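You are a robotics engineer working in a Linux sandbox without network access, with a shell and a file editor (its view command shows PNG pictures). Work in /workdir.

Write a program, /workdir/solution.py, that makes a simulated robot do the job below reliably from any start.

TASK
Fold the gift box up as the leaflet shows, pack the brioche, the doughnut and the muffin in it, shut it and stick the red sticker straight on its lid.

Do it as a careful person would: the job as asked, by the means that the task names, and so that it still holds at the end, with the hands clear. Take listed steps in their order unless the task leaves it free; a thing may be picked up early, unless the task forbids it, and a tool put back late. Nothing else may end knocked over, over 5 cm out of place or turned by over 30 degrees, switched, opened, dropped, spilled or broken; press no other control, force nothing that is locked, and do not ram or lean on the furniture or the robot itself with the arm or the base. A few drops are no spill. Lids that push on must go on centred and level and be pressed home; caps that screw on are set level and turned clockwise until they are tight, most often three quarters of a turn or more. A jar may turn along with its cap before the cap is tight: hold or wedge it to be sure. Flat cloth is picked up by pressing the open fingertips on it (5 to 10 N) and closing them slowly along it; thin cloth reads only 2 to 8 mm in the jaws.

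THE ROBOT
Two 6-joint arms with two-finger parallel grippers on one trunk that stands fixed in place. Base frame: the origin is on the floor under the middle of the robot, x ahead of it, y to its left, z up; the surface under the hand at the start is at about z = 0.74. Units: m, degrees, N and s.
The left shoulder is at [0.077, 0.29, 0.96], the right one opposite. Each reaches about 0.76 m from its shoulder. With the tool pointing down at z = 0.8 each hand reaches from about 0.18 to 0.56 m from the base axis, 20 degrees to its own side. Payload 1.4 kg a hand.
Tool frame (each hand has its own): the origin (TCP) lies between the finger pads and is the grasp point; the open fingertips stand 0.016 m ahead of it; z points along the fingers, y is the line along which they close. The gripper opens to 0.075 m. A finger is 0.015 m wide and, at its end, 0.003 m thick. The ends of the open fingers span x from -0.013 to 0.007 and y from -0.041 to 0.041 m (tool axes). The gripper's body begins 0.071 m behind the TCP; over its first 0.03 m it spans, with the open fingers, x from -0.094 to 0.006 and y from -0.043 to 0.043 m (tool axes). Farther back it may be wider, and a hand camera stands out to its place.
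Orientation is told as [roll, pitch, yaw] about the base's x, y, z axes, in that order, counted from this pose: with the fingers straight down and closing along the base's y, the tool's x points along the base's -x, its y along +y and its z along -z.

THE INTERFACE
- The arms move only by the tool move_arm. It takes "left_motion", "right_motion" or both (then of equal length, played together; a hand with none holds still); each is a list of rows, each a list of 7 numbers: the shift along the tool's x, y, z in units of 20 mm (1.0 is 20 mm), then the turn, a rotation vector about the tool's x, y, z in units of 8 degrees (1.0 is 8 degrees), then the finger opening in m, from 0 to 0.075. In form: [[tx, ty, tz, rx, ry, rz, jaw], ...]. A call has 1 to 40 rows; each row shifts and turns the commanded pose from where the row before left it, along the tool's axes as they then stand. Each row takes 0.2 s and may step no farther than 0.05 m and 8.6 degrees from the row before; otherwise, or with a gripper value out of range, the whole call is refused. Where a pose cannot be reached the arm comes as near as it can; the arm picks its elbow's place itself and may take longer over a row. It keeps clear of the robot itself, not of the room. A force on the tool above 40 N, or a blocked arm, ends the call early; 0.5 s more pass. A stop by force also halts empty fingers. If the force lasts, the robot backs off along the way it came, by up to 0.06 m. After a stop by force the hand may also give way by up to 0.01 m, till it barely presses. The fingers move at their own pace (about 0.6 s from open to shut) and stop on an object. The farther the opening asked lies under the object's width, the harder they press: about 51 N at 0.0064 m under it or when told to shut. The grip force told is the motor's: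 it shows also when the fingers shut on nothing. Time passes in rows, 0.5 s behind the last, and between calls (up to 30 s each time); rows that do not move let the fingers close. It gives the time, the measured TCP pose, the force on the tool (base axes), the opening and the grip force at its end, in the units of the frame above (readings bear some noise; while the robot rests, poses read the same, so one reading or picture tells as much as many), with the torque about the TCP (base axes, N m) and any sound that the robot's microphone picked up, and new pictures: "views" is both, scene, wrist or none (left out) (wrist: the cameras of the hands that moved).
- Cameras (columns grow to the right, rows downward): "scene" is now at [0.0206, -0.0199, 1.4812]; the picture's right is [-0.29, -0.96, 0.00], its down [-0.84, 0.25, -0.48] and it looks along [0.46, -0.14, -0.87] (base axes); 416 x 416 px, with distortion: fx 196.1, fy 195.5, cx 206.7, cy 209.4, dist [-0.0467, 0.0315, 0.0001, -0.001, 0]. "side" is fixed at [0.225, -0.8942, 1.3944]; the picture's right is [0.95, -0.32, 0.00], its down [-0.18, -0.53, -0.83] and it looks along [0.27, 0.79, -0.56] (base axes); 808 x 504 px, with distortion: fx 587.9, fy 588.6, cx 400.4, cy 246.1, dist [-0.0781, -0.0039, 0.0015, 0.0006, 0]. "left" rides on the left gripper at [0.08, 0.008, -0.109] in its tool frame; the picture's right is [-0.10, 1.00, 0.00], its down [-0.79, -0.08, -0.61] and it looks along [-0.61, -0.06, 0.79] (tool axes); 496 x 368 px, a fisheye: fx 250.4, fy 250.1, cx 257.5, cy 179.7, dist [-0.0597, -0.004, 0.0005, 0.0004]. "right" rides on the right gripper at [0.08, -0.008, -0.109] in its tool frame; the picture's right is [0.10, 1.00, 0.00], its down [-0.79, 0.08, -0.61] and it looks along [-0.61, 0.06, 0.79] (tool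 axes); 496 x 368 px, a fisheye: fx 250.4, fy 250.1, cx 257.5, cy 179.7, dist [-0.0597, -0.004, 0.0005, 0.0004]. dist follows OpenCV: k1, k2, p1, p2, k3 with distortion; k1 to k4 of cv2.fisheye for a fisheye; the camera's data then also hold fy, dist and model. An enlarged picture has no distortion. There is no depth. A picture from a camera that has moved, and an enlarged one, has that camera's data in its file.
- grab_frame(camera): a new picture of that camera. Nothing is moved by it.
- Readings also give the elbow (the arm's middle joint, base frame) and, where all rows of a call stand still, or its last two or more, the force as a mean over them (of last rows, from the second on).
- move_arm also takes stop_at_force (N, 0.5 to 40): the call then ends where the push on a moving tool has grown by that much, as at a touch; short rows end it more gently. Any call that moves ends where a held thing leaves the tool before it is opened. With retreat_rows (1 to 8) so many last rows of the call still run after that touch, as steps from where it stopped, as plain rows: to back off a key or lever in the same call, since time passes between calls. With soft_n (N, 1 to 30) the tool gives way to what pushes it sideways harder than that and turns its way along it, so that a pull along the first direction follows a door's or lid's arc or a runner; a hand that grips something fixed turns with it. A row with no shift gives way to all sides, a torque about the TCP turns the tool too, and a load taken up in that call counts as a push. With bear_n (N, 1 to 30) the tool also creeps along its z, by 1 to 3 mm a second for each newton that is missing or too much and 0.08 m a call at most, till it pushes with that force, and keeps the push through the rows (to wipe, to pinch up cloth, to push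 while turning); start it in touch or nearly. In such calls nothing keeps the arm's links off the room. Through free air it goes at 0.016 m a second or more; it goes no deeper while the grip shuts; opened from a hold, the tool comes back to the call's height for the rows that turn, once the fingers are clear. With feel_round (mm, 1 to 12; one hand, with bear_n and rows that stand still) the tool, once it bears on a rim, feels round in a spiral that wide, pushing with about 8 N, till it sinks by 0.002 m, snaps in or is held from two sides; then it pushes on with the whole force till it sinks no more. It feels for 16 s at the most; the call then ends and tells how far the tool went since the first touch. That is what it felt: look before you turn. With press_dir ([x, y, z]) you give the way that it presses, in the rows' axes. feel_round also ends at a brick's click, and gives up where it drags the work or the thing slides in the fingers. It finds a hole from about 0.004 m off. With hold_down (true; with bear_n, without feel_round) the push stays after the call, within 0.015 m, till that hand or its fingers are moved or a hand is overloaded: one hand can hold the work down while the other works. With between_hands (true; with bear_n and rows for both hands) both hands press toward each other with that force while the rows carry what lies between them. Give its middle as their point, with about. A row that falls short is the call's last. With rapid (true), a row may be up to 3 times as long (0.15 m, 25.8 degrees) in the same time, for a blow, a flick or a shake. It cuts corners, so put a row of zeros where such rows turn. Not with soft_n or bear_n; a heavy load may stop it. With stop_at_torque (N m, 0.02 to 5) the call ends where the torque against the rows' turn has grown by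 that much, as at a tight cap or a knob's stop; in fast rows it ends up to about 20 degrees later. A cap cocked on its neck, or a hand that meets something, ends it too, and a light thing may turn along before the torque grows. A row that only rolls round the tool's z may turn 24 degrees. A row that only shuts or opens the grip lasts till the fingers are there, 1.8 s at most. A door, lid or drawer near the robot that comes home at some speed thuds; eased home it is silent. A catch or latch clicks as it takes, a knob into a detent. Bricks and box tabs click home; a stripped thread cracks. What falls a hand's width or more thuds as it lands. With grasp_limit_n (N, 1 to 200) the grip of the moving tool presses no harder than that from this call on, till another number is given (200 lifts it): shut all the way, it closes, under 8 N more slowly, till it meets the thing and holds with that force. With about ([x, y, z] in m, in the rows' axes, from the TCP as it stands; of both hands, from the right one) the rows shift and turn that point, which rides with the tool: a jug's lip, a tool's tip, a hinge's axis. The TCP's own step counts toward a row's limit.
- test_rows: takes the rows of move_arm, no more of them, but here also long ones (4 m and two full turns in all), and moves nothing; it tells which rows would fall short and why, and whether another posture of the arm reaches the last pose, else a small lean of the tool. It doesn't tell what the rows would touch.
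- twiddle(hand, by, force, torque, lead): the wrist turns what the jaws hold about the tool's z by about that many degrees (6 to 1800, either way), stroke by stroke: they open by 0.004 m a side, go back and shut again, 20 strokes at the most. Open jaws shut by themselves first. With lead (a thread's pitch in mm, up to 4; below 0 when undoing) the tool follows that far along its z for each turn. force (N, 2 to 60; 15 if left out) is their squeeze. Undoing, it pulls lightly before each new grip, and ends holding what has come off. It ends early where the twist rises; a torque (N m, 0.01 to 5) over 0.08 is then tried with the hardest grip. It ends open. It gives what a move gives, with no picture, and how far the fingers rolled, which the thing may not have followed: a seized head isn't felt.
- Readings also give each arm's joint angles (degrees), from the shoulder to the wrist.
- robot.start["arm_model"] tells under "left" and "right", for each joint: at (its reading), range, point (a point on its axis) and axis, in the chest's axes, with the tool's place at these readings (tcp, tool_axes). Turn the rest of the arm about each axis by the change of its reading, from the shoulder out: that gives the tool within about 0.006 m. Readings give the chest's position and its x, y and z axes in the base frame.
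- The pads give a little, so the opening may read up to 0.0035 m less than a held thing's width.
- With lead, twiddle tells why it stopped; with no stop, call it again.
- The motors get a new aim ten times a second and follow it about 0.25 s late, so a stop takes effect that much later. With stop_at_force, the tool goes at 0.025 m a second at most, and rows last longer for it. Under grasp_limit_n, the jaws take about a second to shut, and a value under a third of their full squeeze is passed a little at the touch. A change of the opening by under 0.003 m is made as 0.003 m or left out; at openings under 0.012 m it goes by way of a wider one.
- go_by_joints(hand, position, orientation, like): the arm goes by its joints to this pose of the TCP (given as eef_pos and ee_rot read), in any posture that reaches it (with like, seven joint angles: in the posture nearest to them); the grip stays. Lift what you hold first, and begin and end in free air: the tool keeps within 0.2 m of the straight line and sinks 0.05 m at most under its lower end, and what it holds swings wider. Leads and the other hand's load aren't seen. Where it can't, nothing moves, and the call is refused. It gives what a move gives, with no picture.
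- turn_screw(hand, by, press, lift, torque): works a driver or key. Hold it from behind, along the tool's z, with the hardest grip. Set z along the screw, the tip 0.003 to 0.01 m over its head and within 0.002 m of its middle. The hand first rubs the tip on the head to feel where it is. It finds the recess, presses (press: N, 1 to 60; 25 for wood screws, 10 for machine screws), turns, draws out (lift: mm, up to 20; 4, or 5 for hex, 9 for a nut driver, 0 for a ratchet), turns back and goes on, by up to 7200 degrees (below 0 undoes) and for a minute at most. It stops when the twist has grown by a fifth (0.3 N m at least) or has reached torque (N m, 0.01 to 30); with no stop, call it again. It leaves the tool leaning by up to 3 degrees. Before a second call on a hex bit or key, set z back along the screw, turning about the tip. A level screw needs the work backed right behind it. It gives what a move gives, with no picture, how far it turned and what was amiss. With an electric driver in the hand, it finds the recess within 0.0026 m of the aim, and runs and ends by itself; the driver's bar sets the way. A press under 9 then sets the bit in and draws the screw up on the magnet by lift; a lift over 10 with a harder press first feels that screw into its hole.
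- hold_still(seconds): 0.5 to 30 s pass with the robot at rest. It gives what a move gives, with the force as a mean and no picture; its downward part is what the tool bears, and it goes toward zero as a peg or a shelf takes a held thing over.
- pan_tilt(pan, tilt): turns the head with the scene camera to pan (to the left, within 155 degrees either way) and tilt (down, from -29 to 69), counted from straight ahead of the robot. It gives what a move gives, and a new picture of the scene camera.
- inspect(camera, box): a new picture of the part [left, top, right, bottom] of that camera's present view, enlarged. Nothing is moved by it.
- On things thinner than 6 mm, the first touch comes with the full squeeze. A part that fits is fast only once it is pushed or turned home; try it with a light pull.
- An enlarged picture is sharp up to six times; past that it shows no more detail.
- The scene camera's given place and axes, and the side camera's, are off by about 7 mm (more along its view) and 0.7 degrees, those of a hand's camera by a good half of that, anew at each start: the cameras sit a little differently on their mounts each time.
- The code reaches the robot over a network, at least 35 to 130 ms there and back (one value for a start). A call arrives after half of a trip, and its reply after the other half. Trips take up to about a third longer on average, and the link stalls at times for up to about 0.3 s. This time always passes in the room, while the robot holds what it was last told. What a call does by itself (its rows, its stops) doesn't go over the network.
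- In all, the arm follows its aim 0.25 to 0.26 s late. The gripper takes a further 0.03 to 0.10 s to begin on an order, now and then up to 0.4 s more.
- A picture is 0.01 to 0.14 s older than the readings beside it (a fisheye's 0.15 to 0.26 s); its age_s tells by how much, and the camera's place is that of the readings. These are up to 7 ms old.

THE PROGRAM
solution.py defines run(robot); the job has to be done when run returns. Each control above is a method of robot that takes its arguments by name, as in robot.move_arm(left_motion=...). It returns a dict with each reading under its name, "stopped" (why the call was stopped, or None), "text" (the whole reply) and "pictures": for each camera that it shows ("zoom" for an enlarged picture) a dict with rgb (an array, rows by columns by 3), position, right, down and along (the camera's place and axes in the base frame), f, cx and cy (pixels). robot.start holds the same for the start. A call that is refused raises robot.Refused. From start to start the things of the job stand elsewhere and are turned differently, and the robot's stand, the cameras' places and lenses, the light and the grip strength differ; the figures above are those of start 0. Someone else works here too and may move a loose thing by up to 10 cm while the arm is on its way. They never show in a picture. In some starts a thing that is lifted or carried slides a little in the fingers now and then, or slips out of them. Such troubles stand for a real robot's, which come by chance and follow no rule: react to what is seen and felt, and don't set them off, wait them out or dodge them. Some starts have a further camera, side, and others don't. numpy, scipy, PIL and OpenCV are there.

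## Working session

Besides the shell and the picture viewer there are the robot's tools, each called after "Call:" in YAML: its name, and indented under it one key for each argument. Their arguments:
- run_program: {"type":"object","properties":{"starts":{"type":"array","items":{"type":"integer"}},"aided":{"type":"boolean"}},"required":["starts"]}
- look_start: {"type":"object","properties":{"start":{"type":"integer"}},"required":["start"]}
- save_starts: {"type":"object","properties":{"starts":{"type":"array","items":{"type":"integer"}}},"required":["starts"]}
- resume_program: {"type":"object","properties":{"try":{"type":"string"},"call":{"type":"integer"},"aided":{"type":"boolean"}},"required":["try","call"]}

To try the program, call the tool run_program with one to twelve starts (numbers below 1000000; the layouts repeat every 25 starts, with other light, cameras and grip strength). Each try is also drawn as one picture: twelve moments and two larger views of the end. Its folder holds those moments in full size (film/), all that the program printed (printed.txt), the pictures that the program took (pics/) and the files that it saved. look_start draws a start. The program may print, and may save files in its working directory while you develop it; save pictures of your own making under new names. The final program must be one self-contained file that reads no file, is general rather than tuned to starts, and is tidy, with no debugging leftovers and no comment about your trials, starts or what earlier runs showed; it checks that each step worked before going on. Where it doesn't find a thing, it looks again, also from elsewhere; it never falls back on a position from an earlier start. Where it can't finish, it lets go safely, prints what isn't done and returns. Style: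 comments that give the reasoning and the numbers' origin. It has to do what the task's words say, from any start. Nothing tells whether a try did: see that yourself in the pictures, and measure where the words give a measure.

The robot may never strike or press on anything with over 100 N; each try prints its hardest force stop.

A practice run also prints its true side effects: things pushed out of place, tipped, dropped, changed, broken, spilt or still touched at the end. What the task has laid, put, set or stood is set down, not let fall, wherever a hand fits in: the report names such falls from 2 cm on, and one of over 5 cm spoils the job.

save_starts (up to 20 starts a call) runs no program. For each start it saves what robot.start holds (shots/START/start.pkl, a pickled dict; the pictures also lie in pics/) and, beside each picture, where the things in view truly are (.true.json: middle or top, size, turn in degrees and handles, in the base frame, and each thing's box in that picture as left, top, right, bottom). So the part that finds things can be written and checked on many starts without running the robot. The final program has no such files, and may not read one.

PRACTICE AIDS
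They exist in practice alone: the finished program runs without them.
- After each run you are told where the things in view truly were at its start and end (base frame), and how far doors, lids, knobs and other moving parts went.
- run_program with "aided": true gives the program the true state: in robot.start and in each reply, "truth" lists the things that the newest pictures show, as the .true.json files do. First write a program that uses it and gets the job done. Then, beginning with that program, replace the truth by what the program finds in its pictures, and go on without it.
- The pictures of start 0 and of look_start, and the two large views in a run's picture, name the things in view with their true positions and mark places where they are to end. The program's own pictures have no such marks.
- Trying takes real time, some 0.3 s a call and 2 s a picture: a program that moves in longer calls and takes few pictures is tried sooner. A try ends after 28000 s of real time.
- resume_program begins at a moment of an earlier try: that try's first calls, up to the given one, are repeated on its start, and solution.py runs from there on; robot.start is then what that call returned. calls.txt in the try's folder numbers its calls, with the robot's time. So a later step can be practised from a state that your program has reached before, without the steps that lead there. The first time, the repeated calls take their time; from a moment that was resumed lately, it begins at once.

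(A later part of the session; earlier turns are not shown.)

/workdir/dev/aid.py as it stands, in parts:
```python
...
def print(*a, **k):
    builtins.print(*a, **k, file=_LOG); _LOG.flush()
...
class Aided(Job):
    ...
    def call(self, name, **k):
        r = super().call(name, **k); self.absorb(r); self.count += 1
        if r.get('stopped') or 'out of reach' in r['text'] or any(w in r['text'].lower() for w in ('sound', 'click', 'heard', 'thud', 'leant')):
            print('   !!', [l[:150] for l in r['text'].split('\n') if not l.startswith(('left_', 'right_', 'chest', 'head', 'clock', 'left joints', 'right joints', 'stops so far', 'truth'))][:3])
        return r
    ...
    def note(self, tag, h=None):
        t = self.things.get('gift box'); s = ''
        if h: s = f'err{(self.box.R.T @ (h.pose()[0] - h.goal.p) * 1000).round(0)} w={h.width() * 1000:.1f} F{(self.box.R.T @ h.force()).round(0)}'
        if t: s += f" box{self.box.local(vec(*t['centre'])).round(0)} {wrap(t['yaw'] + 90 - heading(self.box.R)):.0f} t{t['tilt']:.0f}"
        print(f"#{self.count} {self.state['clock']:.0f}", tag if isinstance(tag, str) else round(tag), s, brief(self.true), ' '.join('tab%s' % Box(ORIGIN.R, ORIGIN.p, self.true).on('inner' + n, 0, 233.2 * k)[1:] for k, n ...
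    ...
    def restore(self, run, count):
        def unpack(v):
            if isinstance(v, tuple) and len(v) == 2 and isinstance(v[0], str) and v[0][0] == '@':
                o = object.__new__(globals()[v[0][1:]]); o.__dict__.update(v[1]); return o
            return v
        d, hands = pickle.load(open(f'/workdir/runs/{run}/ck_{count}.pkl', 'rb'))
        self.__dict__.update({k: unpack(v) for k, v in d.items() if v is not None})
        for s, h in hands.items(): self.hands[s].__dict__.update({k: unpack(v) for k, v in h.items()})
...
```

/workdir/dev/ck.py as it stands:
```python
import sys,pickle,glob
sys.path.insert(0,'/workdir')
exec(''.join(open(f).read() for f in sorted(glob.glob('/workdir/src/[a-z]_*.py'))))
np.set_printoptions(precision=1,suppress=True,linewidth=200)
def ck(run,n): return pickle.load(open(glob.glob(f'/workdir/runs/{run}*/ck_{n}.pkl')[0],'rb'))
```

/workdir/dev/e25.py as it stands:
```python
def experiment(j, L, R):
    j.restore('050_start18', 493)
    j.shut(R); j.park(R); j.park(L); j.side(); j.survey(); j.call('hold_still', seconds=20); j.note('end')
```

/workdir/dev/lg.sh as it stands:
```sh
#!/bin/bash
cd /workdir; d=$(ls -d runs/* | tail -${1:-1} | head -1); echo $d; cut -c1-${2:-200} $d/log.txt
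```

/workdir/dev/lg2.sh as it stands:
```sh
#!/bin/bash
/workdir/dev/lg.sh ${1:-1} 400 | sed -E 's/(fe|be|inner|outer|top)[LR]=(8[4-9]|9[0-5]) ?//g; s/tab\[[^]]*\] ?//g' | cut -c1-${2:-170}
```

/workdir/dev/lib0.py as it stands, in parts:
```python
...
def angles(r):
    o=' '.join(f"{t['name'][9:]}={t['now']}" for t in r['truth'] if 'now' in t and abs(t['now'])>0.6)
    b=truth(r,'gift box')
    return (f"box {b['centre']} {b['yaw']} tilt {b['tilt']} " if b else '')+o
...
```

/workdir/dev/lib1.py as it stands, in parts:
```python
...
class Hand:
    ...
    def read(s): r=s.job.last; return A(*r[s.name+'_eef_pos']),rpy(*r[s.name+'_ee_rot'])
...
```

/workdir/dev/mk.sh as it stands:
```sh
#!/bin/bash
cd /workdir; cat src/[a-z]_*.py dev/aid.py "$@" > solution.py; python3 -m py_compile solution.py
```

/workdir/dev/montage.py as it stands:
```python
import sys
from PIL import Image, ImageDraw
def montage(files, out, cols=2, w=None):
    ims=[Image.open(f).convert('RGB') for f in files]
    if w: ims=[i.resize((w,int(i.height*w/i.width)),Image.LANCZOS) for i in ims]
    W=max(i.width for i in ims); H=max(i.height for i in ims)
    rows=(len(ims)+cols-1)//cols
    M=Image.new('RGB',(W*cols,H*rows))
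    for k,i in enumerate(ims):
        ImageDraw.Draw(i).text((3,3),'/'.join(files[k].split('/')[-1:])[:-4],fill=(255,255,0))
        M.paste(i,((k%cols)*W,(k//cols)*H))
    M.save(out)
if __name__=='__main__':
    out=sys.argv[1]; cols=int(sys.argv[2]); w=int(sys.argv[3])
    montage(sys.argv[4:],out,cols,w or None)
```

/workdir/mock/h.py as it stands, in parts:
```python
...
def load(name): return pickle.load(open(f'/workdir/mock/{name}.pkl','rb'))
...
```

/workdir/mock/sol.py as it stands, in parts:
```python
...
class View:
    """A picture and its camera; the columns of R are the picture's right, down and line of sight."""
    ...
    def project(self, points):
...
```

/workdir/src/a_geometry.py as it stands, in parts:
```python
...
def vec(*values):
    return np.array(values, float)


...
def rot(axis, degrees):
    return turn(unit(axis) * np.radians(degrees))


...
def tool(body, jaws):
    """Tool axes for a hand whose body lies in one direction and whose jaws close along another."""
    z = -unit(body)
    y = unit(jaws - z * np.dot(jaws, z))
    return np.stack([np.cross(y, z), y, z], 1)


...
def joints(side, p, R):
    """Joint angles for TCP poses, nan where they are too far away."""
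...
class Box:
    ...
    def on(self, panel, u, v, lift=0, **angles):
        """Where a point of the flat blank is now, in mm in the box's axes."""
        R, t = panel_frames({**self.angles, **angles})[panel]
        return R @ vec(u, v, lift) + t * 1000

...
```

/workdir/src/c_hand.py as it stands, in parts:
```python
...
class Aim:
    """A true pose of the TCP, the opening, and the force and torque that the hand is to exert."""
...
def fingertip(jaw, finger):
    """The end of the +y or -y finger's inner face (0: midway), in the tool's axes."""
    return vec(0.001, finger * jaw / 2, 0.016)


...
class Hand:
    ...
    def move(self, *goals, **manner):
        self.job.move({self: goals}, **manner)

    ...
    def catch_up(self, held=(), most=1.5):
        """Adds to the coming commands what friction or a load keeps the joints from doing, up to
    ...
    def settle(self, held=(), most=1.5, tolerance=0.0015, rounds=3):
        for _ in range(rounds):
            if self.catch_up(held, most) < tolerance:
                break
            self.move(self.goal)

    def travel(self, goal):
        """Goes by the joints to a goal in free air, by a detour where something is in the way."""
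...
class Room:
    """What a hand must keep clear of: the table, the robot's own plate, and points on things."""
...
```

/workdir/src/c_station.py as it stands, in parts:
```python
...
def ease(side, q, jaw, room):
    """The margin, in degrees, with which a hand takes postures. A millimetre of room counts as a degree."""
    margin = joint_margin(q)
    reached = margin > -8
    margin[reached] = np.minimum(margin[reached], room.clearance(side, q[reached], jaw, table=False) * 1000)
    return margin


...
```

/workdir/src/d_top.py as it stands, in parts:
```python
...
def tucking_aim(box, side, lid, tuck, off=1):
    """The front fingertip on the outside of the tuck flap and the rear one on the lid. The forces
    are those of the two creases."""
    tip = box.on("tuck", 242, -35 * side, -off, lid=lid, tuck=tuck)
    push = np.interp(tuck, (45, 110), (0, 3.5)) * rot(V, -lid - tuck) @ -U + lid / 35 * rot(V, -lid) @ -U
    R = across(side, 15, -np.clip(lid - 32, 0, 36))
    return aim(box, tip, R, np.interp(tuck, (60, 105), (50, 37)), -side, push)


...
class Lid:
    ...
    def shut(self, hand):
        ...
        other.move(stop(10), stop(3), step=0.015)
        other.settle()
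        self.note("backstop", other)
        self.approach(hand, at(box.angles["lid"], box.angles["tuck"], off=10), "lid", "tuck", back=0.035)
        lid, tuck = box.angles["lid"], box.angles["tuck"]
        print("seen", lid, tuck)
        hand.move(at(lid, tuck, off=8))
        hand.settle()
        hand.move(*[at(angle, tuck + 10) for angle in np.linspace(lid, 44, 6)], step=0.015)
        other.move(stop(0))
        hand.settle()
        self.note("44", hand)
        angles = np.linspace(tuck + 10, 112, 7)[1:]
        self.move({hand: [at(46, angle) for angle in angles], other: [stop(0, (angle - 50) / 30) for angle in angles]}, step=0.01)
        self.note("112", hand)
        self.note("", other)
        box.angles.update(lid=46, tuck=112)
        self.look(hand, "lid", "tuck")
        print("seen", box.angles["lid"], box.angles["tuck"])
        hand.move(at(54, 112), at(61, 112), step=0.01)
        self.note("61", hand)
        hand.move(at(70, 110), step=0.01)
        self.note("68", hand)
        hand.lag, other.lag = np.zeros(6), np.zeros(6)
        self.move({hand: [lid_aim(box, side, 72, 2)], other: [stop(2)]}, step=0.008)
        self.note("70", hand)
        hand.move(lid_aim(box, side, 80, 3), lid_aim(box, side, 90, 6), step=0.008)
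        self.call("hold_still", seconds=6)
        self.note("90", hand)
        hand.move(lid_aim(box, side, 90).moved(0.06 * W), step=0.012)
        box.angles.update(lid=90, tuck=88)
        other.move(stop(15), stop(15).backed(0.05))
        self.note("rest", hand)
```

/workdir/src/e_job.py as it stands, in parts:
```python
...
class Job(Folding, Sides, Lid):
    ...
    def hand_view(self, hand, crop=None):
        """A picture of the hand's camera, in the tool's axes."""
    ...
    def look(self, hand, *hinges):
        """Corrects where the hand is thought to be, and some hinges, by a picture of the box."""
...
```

Call:
resume_program:
  try: "053_start18"
  call: 514
  aided: true

```text
start 18: the program ran to its end; ended at 789 s after 3 calls; force stops 0; side effects: gift box lid is still touched; gift box flap is still touched; picture: runs/054_start18/film.png
truly, at the start (base frame, m): gift box middle [0.347, -0.084, 0.741], turned -59.0 degrees; brioche middle [0.295, 0.195, 0.757]; gift box inside top [0.35, -0.082, 0.742], turned -59.0 degrees; doughnut middle [0.386, 0.196, 0.758]; muffin middle [0.475, 0.192, 0.758]; red sticker middle [0.473, -0.453, 0.815], turned -110.0 degrees; gift box left back ear middle [0.343, 0.073, 0.741], turned to 0.0 degrees (shut 90.0, open 0.0); gift box left inner wall middle [0.241, 0.09, 0.741], turned to 0.0 degrees (shut 90.0, open 0.0); gift box left wall top middle [0.256, 0.065, 0.741], turned to 0.0 degrees (shut 90.0, open 0.0); cocoa bun packet middle [0.355, -0.74, 0.819], turned -90.0 degrees; gift box left outer wall middle [0.272, 0.039, 0.741], turned to 0.0 degrees (shut 90.0, open 0.0); gift box left lid wing middle [0.417, 0.108, 0.741], turned to 0.0 degrees (shut 90.0,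 open 0.0); label feeder middle [0.518, -0.469, 0.777], turned -110.0 degrees; sugared bun packet middle [0.445, -0.74, 0.819], turned -85.0 degrees; gift box left front ear middle [0.209, -0.009, 0.741], turned to -0.0 degrees (shut 90.0, open 0.0); gift box back wall middle [0.415, -0.043, 0.741], turned to -0.0 degrees (shut 90.0, open 0.0)
truly, at the end (base frame, m): gift box middle [0.348, -0.109, 0.741], turned -105.0 degrees; brioche middle [0.33, -0.169, 0.759]; doughnut middle [0.349, -0.108, 0.76]; muffin middle [0.363, -0.053, 0.76]; red sticker middle [0.473, -0.453, 0.815], turned -110.0 degrees; gift box tuck flap middle [0.322, -0.102, 0.858], turned to 102.8 degrees (shut 90.0, open 0.0); gift box lid middle [0.367, -0.114, 0.837], turned to 36.3 degrees (shut 90.0, open 0.0); gift box back wall middle [0.398, -0.122, 0.769], turned to 91.4 degrees (shut 90.0, open 0.0); gift box left lid wing middle [0.378, -0.008, 0.826], turned to 95.2 degrees (shut 90.0, open 0.0); gift box left inner wall middle [0.377, -0.002, 0.77], turned to 92.0 degrees (shut 90.0, open 0.0); gift box left wall top middle [0.378, 0.001, 0.797], turned to 88.2 degrees (shut 90.0, open 0.0); gift box left outer wall middle [0.378, 0.003, 0.769], turned to 89.6 degrees (shut 90.0, open 0.0); gift box front wall middle [0.298, -0.096, 0.769], turned to 89.4 degrees (shut 90.0, open 0.0); gift box right lid wing middle [0.323, -0.212, 0.826], turned to 95.6 degrees (shut 90.0, open 0.0); gift box right wall top middle [0.319, -0.219, 0.797], turned to 85.2 degrees (shut 90.0, open 0.0); gift box right inner wall middle [0.319, -0.216, 0.77], turned to 94.0 degrees (shut 90.0, open 0.0)
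truly, parts that move: gift box left back ear turns from 90 (shut) to 0 (open) degrees: 0 at the start, 0 to 0 on the way, 0 at the end; gift box left inner wall turns from 90 (shut) to 0 (open) degrees: 0 at the start, 0 to 92 on the way, 92 at the end; gift box left wall top turns from 90 (shut) to 0 (open) degrees: 0 at the start, 0 to 88.2 on the way, 88.2 at the end; gift box left outer wall turns from 90 (shut) to 0 (open) degrees: 0 at the start, 0 to 89.6 on the way, 89.6 at the end; gift box left lid wing turns from 90 (shut) to 0 (open) degrees: 0 at the start, 0 to 95.2 on the way, 95.2 at the end; gift box left front ear turns from 90 (shut) to 0 (open) degrees: -0 at the start, -0 to -0 on the way, -0 at the end; gift box back wall turns from 90 (shut) to 0 (open) degrees: -0 at the start, -0 to 91.4 on the way, 91.4 at the end; gift box right lid wing turns from 90 (shut) to 0 (open) degrees: 95.6 at the start, 95.6 to 95.6 on the way, 95.6 at the end
```

```bash
cd /workdir; dev/lg2.sh; python3 dev/montage.py dev/m.png 2 700 runs/054_start18/pics/*.png
```

```text
runs/054_start18
#517 789 now err[25.  3. 17.] w=60.8 F[ 1. -3.  9.] box[0. 0. 1.] 0 t0 front=89 back=91 lid=36 tuck=103 wingL=95 wingR=96 
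```

View /workdir/dev/m.png

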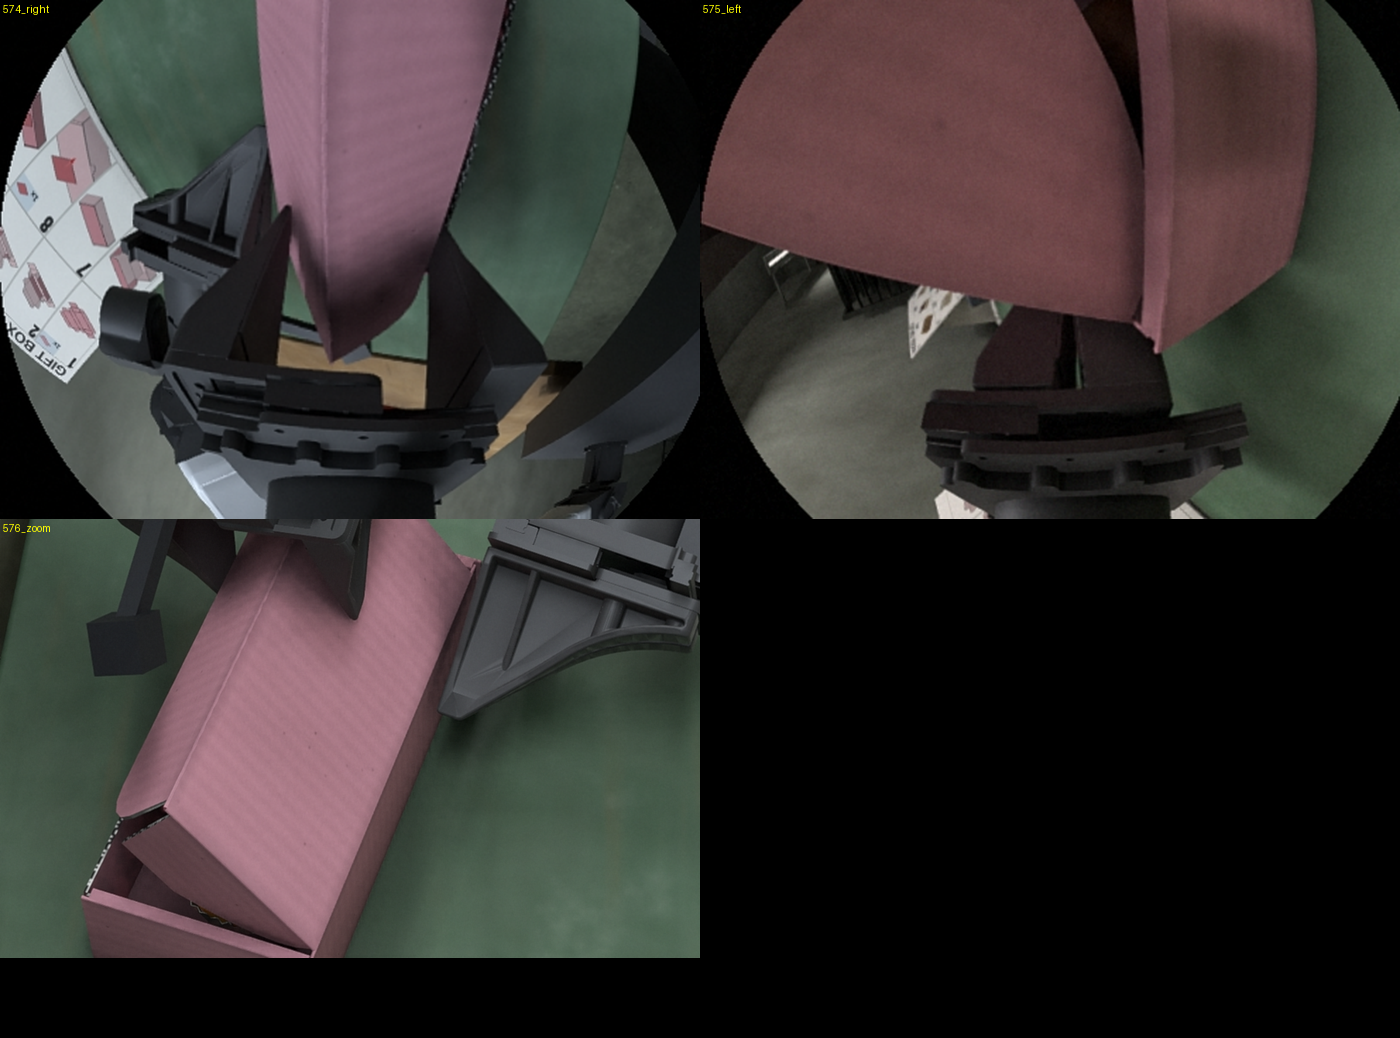

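```bash
cd /workdir; python3 - <<'EOF'
s=open('src/d_top.py').read()
s=s.replace("(0, 3.5)) * rot","(0, 2.5)) * rot").replace("lid / 35 * rot","lid / 28 * rot").replace('box.on("tuck", 242, -35','box.on("tuck", 240, -35').replace("(60, 105), (50, 37)","(60, 100), (50, 36)")
a=s.index("        hand.move(*[at(angle, tuck + 10) for")
b=s.index("        hand.lag, other.lag = np.zeros(6)")
s=s[:a]+'''        hand.move(*[at(angle, tuck + 12) for angle in np.linspace(lid, 48, 6)], step=0.015)
        other.move(stop(0))
        hand.settle()
        self.note("48", hand)
        for lid, tuck in ((50, 76), (51, 92), (52, 103), (53, 108), (57, 108), (61, 108), (65, 108), (70, 106)):
            self.move({hand: [at(lid, tuck)], other: [stop(0, (tuck - 60) / 30)]}, step=0.008)
            self.note(f"{lid} {tuck}", hand)
            hand.catch_up(most=3)
            other.catch_up()
            if lid == 53:
                box.angles.update(lid=lid, tuck=tuck)
                self.look(hand, "lid", "tuck")
                print("seen", box.angles["lid"], box.angles["tuck"])
'''+s[b:]
s=s.replace("        hand.lag, other.lag = np.zeros(6), np.zeros(6)\n","        other.lag = np.zeros(6)\n")
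open('src/d_top.py','w').write(s)
EOF
dev/mk.sh dev/e25.py
```

```text
(no output)
```

Call:
resume_program:
  try: "050_start18"
  call: 493
  aided: true

```text
start 18: the program ran to its end; ended at 829 s after 33 calls; force stops 0; side effects: none; picture: runs/055_start18/film.png
truly, at the start (base frame, m): gift box middle [0.347, -0.084, 0.741], turned -59.0 degrees; brioche middle [0.295, 0.195, 0.757]; gift box inside top [0.35, -0.082, 0.742], turned -59.0 degrees; doughnut middle [0.386, 0.196, 0.758]; muffin middle [0.475, 0.192, 0.758]; red sticker middle [0.473, -0.453, 0.815], turned -110.0 degrees; gift box left back ear middle [0.343, 0.073, 0.741], turned to 0.0 degrees (shut 90.0, open 0.0); gift box left inner wall middle [0.241, 0.09, 0.741], turned to 0.0 degrees (shut 90.0, open 0.0); gift box left wall top middle [0.256, 0.065, 0.741], turned to 0.0 degrees (shut 90.0, open 0.0); cocoa bun packet middle [0.355, -0.74, 0.819], turned -90.0 degrees; gift box left outer wall middle [0.272, 0.039, 0.741], turned to 0.0 degrees (shut 90.0, open 0.0); gift box left lid wing middle [0.417, 0.108, 0.741], turned to 0.0 degrees (shut 90.0, open 0.0); label feeder middle [0.518, -0.469, 0.777], turned -110.0 degrees; sugared bun packet middle [0.445, -0.74, 0.819], turned -85.0 degrees; gift box left front ear middle [0.209, -0.009, 0.741], turned to -0.0 degrees (shut 90.0, open 0.0); gift box back wall middle [0.415, -0.043, 0.741], turned to -0.0 degrees (shut 90.0, open 0.0)
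truly, at the end (base frame, m): gift box middle [0.35, -0.113, 0.741], turned -105.0 degrees; brioche middle [0.331, -0.172, 0.759]; doughnut middle [0.351, -0.112, 0.76]; muffin middle [0.365, -0.057, 0.76]; red sticker middle [0.473, -0.453, 0.815], turned -110.0 degrees; gift box right wall top middle [0.319, -0.222, 0.797], turned to 85.2 degrees (shut 90.0, open 0.0); gift box right outer wall middle [0.319, -0.225, 0.769], turned to 89.5 degrees (shut 90.0, open 0.0); gift box right inner wall middle [0.32, -0.22, 0.77], turned to 94.0 degrees (shut 90.0, open 0.0); gift box right lid wing middle [0.321, -0.214, 0.774], turned to 95.6 degrees (shut 90.0, open 0.0); gift box right back ear middle [0.347, -0.23, 0.767], turned to 89.5 degrees (shut 90.0, open 0.0); gift box right front ear middle [0.291, -0.214, 0.768], turned to 89.5 degrees (shut 90.0, open 0.0); gift box lid middle [0.35, -0.113, 0.795], turned to 91.0 degrees (shut 90.0, open 0.0); label feeder middle [0.518, -0.469, 0.777], turned -110.0 degrees; gift box back wall middle [0.399, -0.126, 0.769], turned to 91.3 degrees (shut 90.0, open 0.0); gift box front wall middle [0.299, -0.099, 0.769], turned to 89.1 degrees (shut 90.0, open 0.0); gift box tuck flap middle [0.301, -0.099, 0.768], turned to 88.5 degrees (shut 90.0, open 0.0)
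truly, parts that move: gift box left back ear turns from 90 (shut) to 0 (open) degrees: 0 at the start, 0 to 0 on the way, 0 at the end; gift box left inner wall turns from 90 (shut) to 0 (open) degrees: 0 at the start, 0 to 92 on the way, 92 at the end; gift box left wall top turns from 90 (shut) to 0 (open) degrees: 0 at the start, 0 to 88.2 on the way, 88.1 at the end; gift box left outer wall turns from 90 (shut) to 0 (open) degrees: 0 at the start, 0 to 89.6 on the way, 89.6 at the end; gift box left lid wing turns from 90 (shut) to 0 (open) degrees: 0 at the start, 0 to 95.2 on the way, 95.2 at the end; gift box left front ear turns from 90 (shut) to 0 (open) degrees: -0 at the start, -0 to -0 on the way, -0 at the end; gift box back wall turns from 90 (shut) to 0 (open) degrees: -0 at the start, -0 to 91.4 on the way, 91.3 at the end; gift box right lid wing turns from 90 (shut) to 0 (open) degrees: 95.6 at the start, 95.6 to 95.6 on the way, 95.6 at the end
```

```bash
cd /workdir; dev/lg2.sh
```

```text
runs/055_start18
   look left share 0.88 d [-0.1  6.   1.1] [ 0.2 -1.1  0.5] sd [0.5 0.5 0.4] outerL=4
#497 768 backstop err[-0.  1.  1.] w=0.0 F[-1.  0. -0.] box[0. 0. 1.] 0 t0 front=89 back=90 tuck=45 wingL=95 wingR=96 
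seen 0.7697252452789285 44.83645251411972
#507 780 48 err[-1. -2. -1.] w=50.2 F[0. 1. 0.] box[ 0. -1.  1.] 0 t0 front=89 back=91 lid=48 tuck=59 wingL=95 wingR=96 
#508 781 50 76 err[-1. -1.  2.] w=44.4 F[-1.  1.  1.] box[ 2. -0.  1.] 0 t0 front=89 back=91 lid=50 tuck=72 wingL=95 wingR=96 
#509 782 51 92 err[-2. -2.  0.] w=38.8 F[-2. -1.  2.] box[ 3. -1.  1.] 0 t0 front=89 back=91 lid=53 tuck=86 wingL=95 wingR=96 
#510 783 52 103 err[ 0. -1.  1.] w=35.8 F[-1. -1.  2.] box[4. 0. 1.] -1 t0 front=89 back=91 lid=54 tuck=97 wingL=95 wingR=96 
#511 784 53 108 err[ 0. -1. -2.] w=35.8 F[-3. -0.  1.] box[4. 0. 1.] -1 t0 front=89 back=91 lid=56 tuck=104 wingL=95 wingR=96 
seen 56.7786568984211 102.41423531671005
#513 785 57 108 err[-1.  1. -2.] w=35.8 F[-3.  0.  2.] box[4. 0. 1.] -1 t0 front=89 back=91 lid=60 tuck=114 wingL=95 wingR=96 
#514 786 61 108 err[1. 1. 1.] w=35.8 F[-3. -0.  3.] box[4. 0. 1.] -1 t0 front=89 back=91 lid=61 tuck=115 wingL=95 wingR=96 
#515 787 65 108 err[1. 0. 3.] w=35.8 F[-3.  1.  2.] box[4. 0. 1.] -1 t0 front=89 back=91 lid=64 tuck=116 wingL=95 wingR=96 
#516 788 70 106 err[2. 1. 2.] w=36.0 F[-3. -0.  3.] box[4. 0. 1.] -1 t0 front=89 back=91 lid=68 tuck=117 wingL=95 wingR=96 
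#517 790 70 err[9. 0. 1.] w=60.4 F[-1. -1.  2.] box[4. 0. 1.] -1 t0 front=89 back=91 lid=66 tuck=104 wingL=95 wingR=96 
#519 798 90 err[ 6. -1. -2.] w=60.4 F[ 0. -1.  5.] box[ 4. -1.  1.] 0 t0 front=89 back=91 lid=91 tuck=88 wingL=95 wingR=96 
#521 801 rest err[ 7.  1. -2.] w=60.2 F[-0. -1. -0.] box[ 3. -3.  1.] 0 t0 front=89 back=91 lid=91 tuck=88 wingL=95 wingR=96 
#526 829 end  box[0. 0. 1.] 0 t0 front=89 back=91 lid=91 tuck=88 wingL=95 wingR=96 
```

```bash
cd /workdir
cat > dev/e26.py <<'EOF'
def zoom(j, cam, v, P, half):
    c, r = v.project(P); d = half * v.focal[0] / np.linalg.norm(P - v.p)
    j.call('inspect', camera=cam, box=[int(c - d), int(r - .7 * d), int(c + d), int(r + .7 * d)])
def experiment(j, L, R):
    j.restore('055_start18', 526)
    t = j.things['red sticker']; P = vec(*t['centre']); Y = rot(W, t['yaw'] + 90); print(t, j.things['label feeder'])
    zoom(j, 'side', View(j.side_camera), P + Y @ vec(.03, 0, -.02), .11)
    R.travel(Aim(P + Y @ vec(-.07, 0, .03), Y @ rot(V, -50) @ tool(W, V), .075)); j.hand_view(R); j.hand_view(R, (170, 90, 330, 210))
    R.travel(Aim(P + Y @ vec(-.06, 0.05, .0), Y @ rot(W, -50) @ rot(V, -75) @ tool(W, V), .075)); j.hand_view(R)
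    R.travel(Aim(vec(j.edge + .3, -.1, .95), rot(V, -90) @ tool(W, V), .075)); j.hand_view(R)
EOF
dev/mk.sh dev/e26.py
```

```text
(no output)
```

Call:
resume_program:
  try: "055_start18"
  call: 526
  aided: true

```text
start 18: the program ran to its end; ended at 840 s after 8 calls; force stops 0; side effects: none; picture: runs/056_start18/film.png
truly, at the start (base frame, m): gift box middle [0.347, -0.084, 0.741], turned -59.0 degrees; brioche middle [0.295, 0.195, 0.757]; gift box inside top [0.35, -0.082, 0.742], turned -59.0 degrees; doughnut middle [0.386, 0.196, 0.758]; muffin middle [0.475, 0.192, 0.758]; red sticker middle [0.473, -0.453, 0.815], turned -110.0 degrees; gift box left back ear middle [0.343, 0.073, 0.741], turned to 0.0 degrees (shut 90.0, open 0.0); gift box left inner wall middle [0.241, 0.09, 0.741], turned to 0.0 degrees (shut 90.0, open 0.0); gift box left wall top middle [0.256, 0.065, 0.741], turned to 0.0 degrees (shut 90.0, open 0.0); cocoa bun packet middle [0.355, -0.74, 0.819], turned -90.0 degrees; gift box left outer wall middle [0.272, 0.039, 0.741], turned to 0.0 degrees (shut 90.0, open 0.0); gift box left lid wing middle [0.417, 0.108, 0.741], turned to 0.0 degrees (shut 90.0, open 0.0); label feeder middle [0.518, -0.469, 0.777], turned -110.0 degrees; sugared bun packet middle [0.445, -0.74, 0.819], turned -85.0 degrees; gift box left front ear middle [0.209, -0.009, 0.741], turned to -0.0 degrees (shut 90.0, open 0.0); gift box back wall middle [0.415, -0.043, 0.741], turned to -0.0 degrees (shut 90.0, open 0.0)
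truly, at the end (base frame, m): gift box middle [0.35, -0.113, 0.741], turned -105.0 degrees; brioche middle [0.331, -0.172, 0.759]; gift box inside top [0.354, -0.114, 0.742], turned -105.0 degrees; doughnut middle [0.351, -0.112, 0.76]; muffin middle [0.365, -0.057, 0.76]; red sticker middle [0.473, -0.453, 0.815], turned -110.0 degrees; gift box back wall middle [0.399, -0.126, 0.769], turned to 91.3 degrees (shut 90.0, open 0.0); gift box lid middle [0.35, -0.113, 0.795], turned to 91.0 degrees (shut 90.0, open 0.0); gift box left wall top middle [0.38, -0.003, 0.797], turned to 88.1 degrees (shut 90.0, open 0.0); gift box left lid wing middle [0.377, -0.011, 0.774], turned to 95.2 degrees (shut 90.0, open 0.0); gift box left inner wall middle [0.379, -0.006, 0.77], turned to 92.0 degrees (shut 90.0, open 0.0); gift box left outer wall middle [0.381, -0.001, 0.769], turned to 89.6 degrees (shut 90.0, open 0.0); gift box right wall top middle [0.319, -0.222, 0.797], turned to 85.2 degrees (shut 90.0, open 0.0); gift box tuck flap middle [0.301, -0.099, 0.768], turned to 88.5 degrees (shut 90.0, open 0.0); leaflet middle [0.755, -0.102, 0.873], turned -87.0 degrees; gift box front wall middle [0.299, -0.099, 0.769], turned to 89.1 degrees (shut 90.0, open 0.0)
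truly, parts that move: gift box left back ear turns from 90 (shut) to 0 (open) degrees: 0 at the start, 0 to 0 on the way, 0 at the end; gift box left inner wall turns from 90 (shut) to 0 (open) degrees: 0 at the start, 0 to 92 on the way, 92 at the end; gift box left wall top turns from 90 (shut) to 0 (open) degrees: 0 at the start, 0 to 88.2 on the way, 88.1 at the end; gift box left outer wall turns from 90 (shut) to 0 (open) degrees: 0 at the start, 0 to 89.6 on the way, 89.6 at the end; gift box left lid wing turns from 90 (shut) to 0 (open) degrees: 0 at the start, 0 to 95.2 on the way, 95.2 at the end; gift box left front ear turns from 90 (shut) to 0 (open) degrees: -0 at the start, -0 to -0 on the way, -0 at the end; gift box back wall turns from 90 (shut) to 0 (open) degrees: -0 at the start, -0 to 91.4 on the way, 91.3 at the end; gift box right lid wing turns from 90 (shut) to 0 (open) degrees: 95.6 at the start, 95.6 to 95.6 on the way, 95.6 at the end
```

```bash
cd /workdir; dev/lg2.sh 1 400; python3 dev/montage.py dev/m.png 2 750 runs/056_start18/pics/*.png
```

```text
runs/056_start18
{'name': 'red sticker', 'centre': [0.473, -0.453, 0.815], 'size': [0.06, 0.07, 0.0], 'yaw': -110.0, 'tilt': 0, 'foot_top_z': [0.815, 0.816]} {'name': 'label feeder', 'centre': [0.518, -0.469, 0.777], 'size': [0.12, 0.118, 0.075], 'yaw': -110.0, 'tilt': 0, 'foot_top_z': [0.74, 0.815]}
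```

View /workdir/dev/m.png

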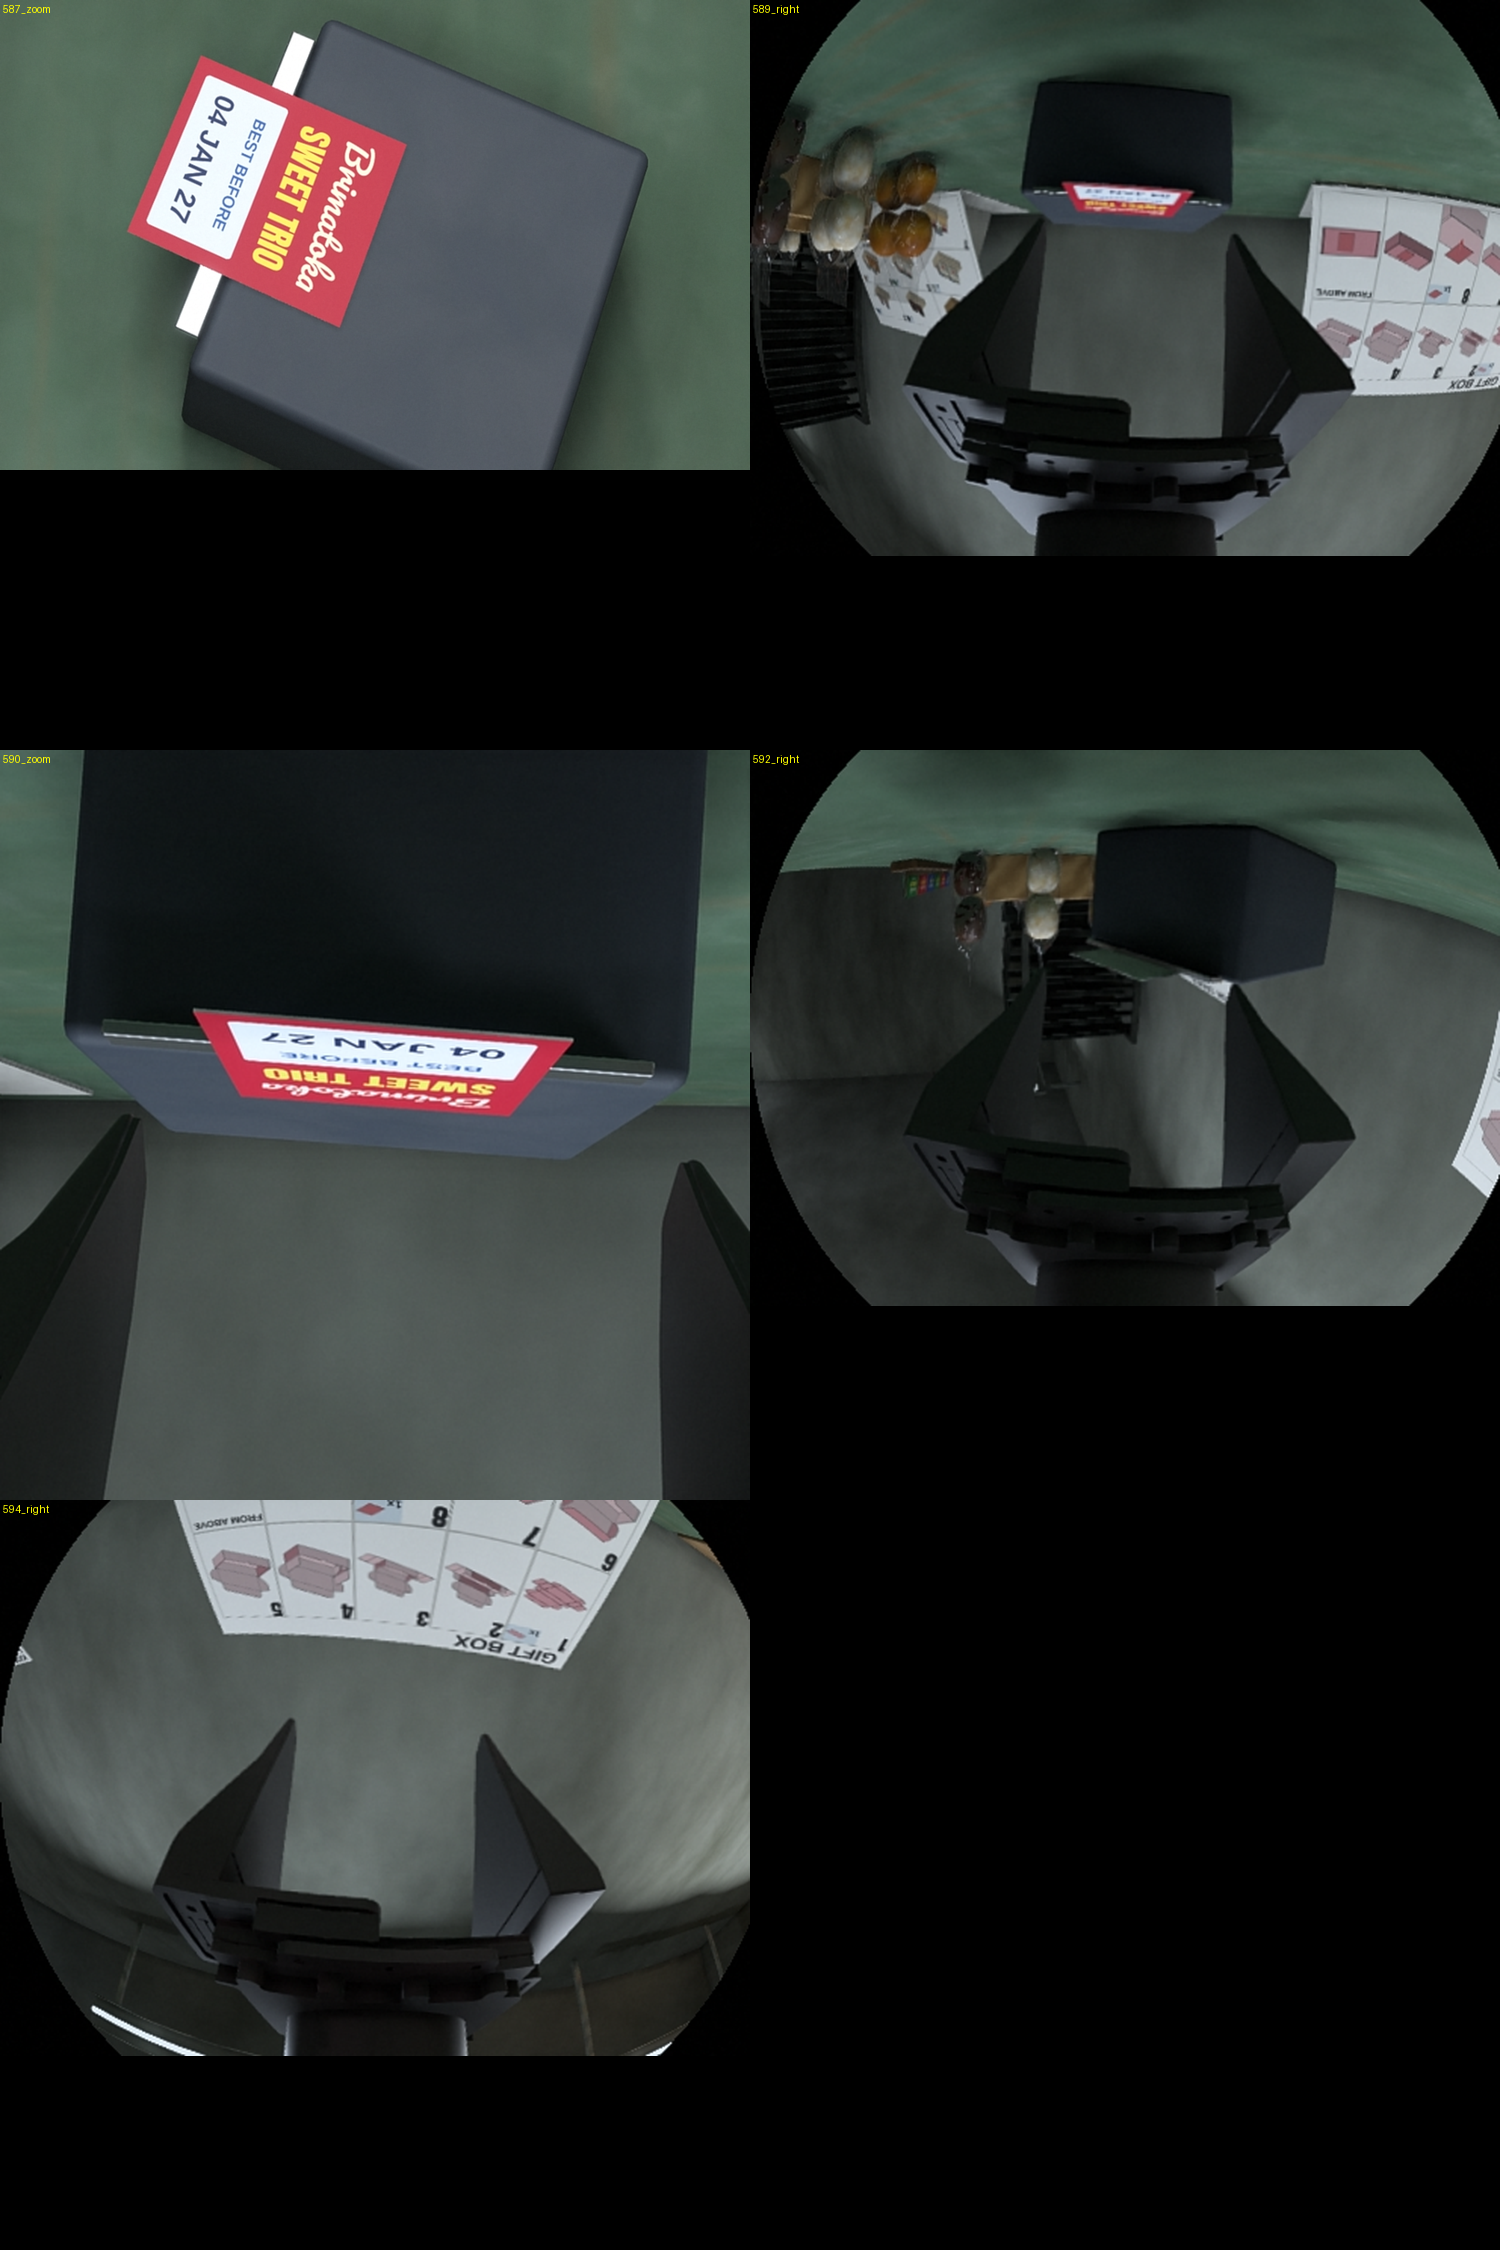

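```bash
cd /workdir; ls shots/0 shots/0/pics; cat > dev/lay25.py <<'EOF'
import json,glob
def layout(n):
    T={}
    for f in sorted(glob.glob(f'/workdir/shots/{n}/**/*.true.json',recursive=True)):
        j=json.load(open(f)); j=j['things'] if isinstance(j,dict) and 'things' in j else j
        for t in j: T.setdefault(t['name'],t)
    return T
EOF
cat > dev/t1.py <<'EOF'
exec(open('/workdir/dev/ck.py').read()); exec(open('/workdir/dev/lay25.py').read())
room=Room(np.array([[5.,5,5]]))
for n in range(25):
    T=layout(n); t=T.get('red sticker')
    if not t: print(n,'none',list(T)); continue
    P=vec(*t['centre']); Y=rot(W,t['yaw']+90); r=[]
    for tilt in (15,30,45,60):
      for s in (1,-1):
        R=Y@rot(V,tilt-90)@tool(W,s*U); tip=P+Y@vec(-.022,0,0)
        m=min(ease(-1,joints(-1,tip-R@fingertip(0,0)-R[:,2]*b,R)[None],.03,room)[0] for b in (0,.03))
        r.append(f'{m:4.0f}')
      r.append('|')
    print(f"{n:2} {P[0]:.3f} {P[1]:.3f} {t['yaw']+90:4.0f} edge {T['brioche']['centre'][0]-.095:.2f}",*r)
EOF
python3 dev/t1.py
```

```text
shots/0:
pics
start.pkl

shots/0/pics:
000_left.json
000_left.png
000_left.true.json
000_right.json
000_right.png
000_right.true.json
000_scene.json
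000_scene.png
000_scene.true.json
000_side.json
000_side.png
000_side.true.json
 0 0.411 -0.456   -6 edge 0.30  -14  -42 |   15    2 |   26   13 |   41   13 |
 1 0.218 -0.483   -8 edge 0.15  -22  -36 |   -1  -60 |   23  -55 |   27  -33 |
 2 0.235 -0.383  -29 edge 0.15  -36  -36 |  -45  -19 |  -14  -14 |  -14   -5 |
 3 0.285 -0.377    4 edge 0.15  -34 -137 |  -19  -50 |  -11   -9 |   16    3 |
 4 0.267 -0.427  -14 edge 0.20  -34 -133 |  -19  -93 |  -13  -10 |    6    4 |
 5 0.399 -0.402   24 edge 0.15    7  -21 |   30  -28 |   41  -26 |   49  -21 |
 6 0.502 -0.349  -39 edge 0.25    2   24 |   -2   40 |   -6   52 |   -6   63 |
 7 0.429 -0.406  -39 edge 0.15  -34    1 |    4   20 |    6   30 |    6   44 |
 8 0.474 -0.385  -37 edge 0.20  -15   10 |    7   30 |    3   41 |    3   55 |
 9 0.467 -0.347   29 edge 0.25   23   -0 |   36   -9 |   48  -12 |   59  -11 |
10 0.527 -0.259   -3 edge 0.25  -12   -4 |   21   26 |   25   39 |   25   43 |
11 0.468 -0.466  -33 edge 0.30  -21   -7 |   14   22 |   22   34 |   22   47 |
12 0.374 -0.492  -13 edge 0.15  -10  -50 |   13   -2 |   24   11 |   38   12 |
13 0.328 -0.447   30 edge 0.25  -10  -27 |   -0  -51 |   29  -59 |   49  -53 |
14 0.524 -0.257   17 edge 0.25   -1  -13 |   28   20 |   40   21 |   47   21 |
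15 0.352 -0.507   12 edge 0.30    1  -47 |   17  -43 |   44  -37 |   55  -31 |
16 0.307 -0.347   24 edge 0.25  -22  -44 |  -11  -61 |   16  -36 |   25  -19 |
17 0.496 -0.321  -21 edge 0.25  -19    2 |   14   26 |   13   38 |   13   54 |
18 0.473 -0.453  -20 edge 0.20  -18  -18 |   16   16 |   29   29 |   35   34 |
19 0.302 -0.383   19 edge 0.20  -22  -55 |  -12  -58 |   11  -42 |   27  -25 |
20 0.269 -0.365   17 edge 0.20  -22  -36 |  -19  -61 |  -13  -53 |   12  -24 |
21 0.529 -0.349    0 edge 0.30   -5  -11 |   26   22 |   38   27 |   41   27 |
22 0.497 -0.392   16 edge 0.30   17   -5 |   37    5 |   48    0 |   63   -0 |
23 0.348 -0.281   -7 edge 0.20 -161  -54 |  -99   -7 |   -3    5 |   12   18 |
24 0.569 -0.365  -14 edge 0.35   -1    4 |   27   36 |   26   40 |   26   41 |
```

```bash
cd /workdir; cat > dev/t1.py <<'EOF'
exec(open('/workdir/dev/ck.py').read()); exec(open('/workdir/dev/lay25.py').read())
room=Room(np.array([[5.,5,5]]))
for n in range(25):
    T=layout(n); t=T.get('red sticker')
    P=vec(*t['centre']); Y=rot(W,t['yaw']+90); r=[]
    for tilt in (20,35,45,60):
      best=[]
      for s in (1,-1):
       for lean in range(-60,61,15):
        R=Y@rot(V,tilt-90)@rot(U,lean)@tool(W,s*U); tip=P+Y@vec(-.022,0,0)
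        m=min(ease(-1,joints(-1,tip-R@fingertip(0,0)-R[:,2]*b,R)[None],.03,room)[0] for b in (0,.03))
        best.append((min(m,15)-abs(lean)/8,m,s,lean))
      b=max(best); r.append(f'{b[1]:4.0f} s{b[2]:2} l{b[3]:3} |')
    print(f"{n:2} {P[0]:.3f} {P[1]:.3f} {t['yaw']+90:4.0f} edge {T['brioche']['centre'][0]-.095:.2f}",*r)
print({k:(v['centre'],v.get('size')) for k,v in T.items() if 'gift' not in k})
EOF
python3 dev/t1.py
```

```text
 0 0.411 -0.456   -6 edge 0.30   26 s 1 l 15 |   18 s 1 l  0 |   26 s 1 l  0 |   41 s 1 l  0 |
 1 0.218 -0.483   -8 edge 0.15   -0 s-1 l 45 |   20 s 1 l 15 |   23 s 1 l  0 |   27 s 1 l  0 |
 2 0.235 -0.383  -29 edge 0.15  -17 s 1 l  0 |   11 s-1 l-60 |   21 s-1 l-60 |   20 s-1 l-45 |
 3 0.285 -0.377    4 edge 0.15   -6 s 1 l 60 |   20 s 1 l 45 |   22 s 1 l 45 |   16 s 1 l  0 |
 4 0.267 -0.427  -14 edge 0.20   -2 s 1 l 60 |   22 s 1 l 45 |   23 s 1 l 45 |   27 s 1 l 45 |
 5 0.399 -0.402   24 edge 0.15   17 s 1 l 15 |   36 s 1 l  0 |   41 s 1 l  0 |   49 s 1 l  0 |
 6 0.502 -0.349  -39 edge 0.25   32 s-1 l  0 |   44 s-1 l  0 |   52 s-1 l  0 |   63 s-1 l  0 |
 7 0.429 -0.406  -39 edge 0.15   15 s-1 l  0 |   23 s-1 l  0 |   30 s-1 l  0 |   44 s-1 l  0 |
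 8 0.474 -0.385  -37 edge 0.20   23 s-1 l  0 |   33 s-1 l  0 |   41 s-1 l  0 |   55 s-1 l  0 |
 9 0.467 -0.347   29 edge 0.25   27 s 1 l  0 |   41 s 1 l  0 |   48 s 1 l  0 |   59 s 1 l  0 |
10 0.527 -0.259   -3 edge 0.25   23 s-1 l-15 |   30 s-1 l  0 |   39 s-1 l  0 |   43 s-1 l  0 |
11 0.468 -0.466  -33 edge 0.30   23 s-1 l-15 |   25 s-1 l  0 |   34 s-1 l  0 |   47 s-1 l  0 |
12 0.374 -0.492  -13 edge 0.15   13 s 1 l 45 |   16 s 1 l  0 |   24 s 1 l  0 |   38 s 1 l  0 |
13 0.328 -0.447   30 edge 0.25    8 s 1 l 15 |   22 s 1 l 15 |   29 s 1 l  0 |   49 s 1 l  0 |
14 0.524 -0.257   17 edge 0.25   28 s 1 l 15 |   31 s 1 l  0 |   40 s 1 l  0 |   47 s 1 l  0 |
15 0.352 -0.507   12 edge 0.30   18 s 1 l 15 |   27 s 1 l  0 |   44 s 1 l  0 |   55 s 1 l  0 |
16 0.307 -0.347   24 edge 0.25   -8 s 1 l 45 |   13 s 1 l 15 |   16 s 1 l  0 |   25 s 1 l  0 |
17 0.496 -0.321  -21 edge 0.25   16 s-1 l  0 |   29 s-1 l  0 |   38 s-1 l  0 |   54 s-1 l  0 |
18 0.473 -0.453  -20 edge 0.20   24 s 1 l 30 |   20 s 1 l  0 |   29 s 1 l  0 |   35 s 1 l  0 |
19 0.302 -0.383   19 edge 0.20   -4 s 1 l 45 |   20 s 1 l 15 |   29 s 1 l 15 |   27 s 1 l  0 |
20 0.269 -0.365   17 edge 0.20   -8 s 1 l 45 |   11 s 1 l 45 |   14 s 1 l 45 |   12 s 1 l  0 |
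21 0.529 -0.349    0 edge 0.30   21 s 1 l 15 |   29 s 1 l  0 |   38 s 1 l  0 |   41 s 1 l  0 |
22 0.497 -0.392   16 edge 0.30   30 s 1 l  0 |   41 s 1 l  0 |   48 s 1 l  0 |   63 s 1 l  0 |
23 0.348 -0.281   -7 edge 0.20    1 s-1 l-60 |   28 s-1 l-30 |   17 s-1 l-15 |   18 s-1 l  0 |
24 0.569 -0.365  -14 edge 0.35   16 s-1 l  0 |   38 s-1 l  0 |   40 s-1 l  0 |   41 s-1 l  0 |
{'brioche': ([0.445, 0.195, 0.757], None), 'doughnut': ([0.536, 0.196, 0.758], None), 'muffin': ([0.625, 0.192, 0.758], None), 'red sticker': ([0.569, -0.365, 0.815], [0.06, 0.07, 0.0])}
```

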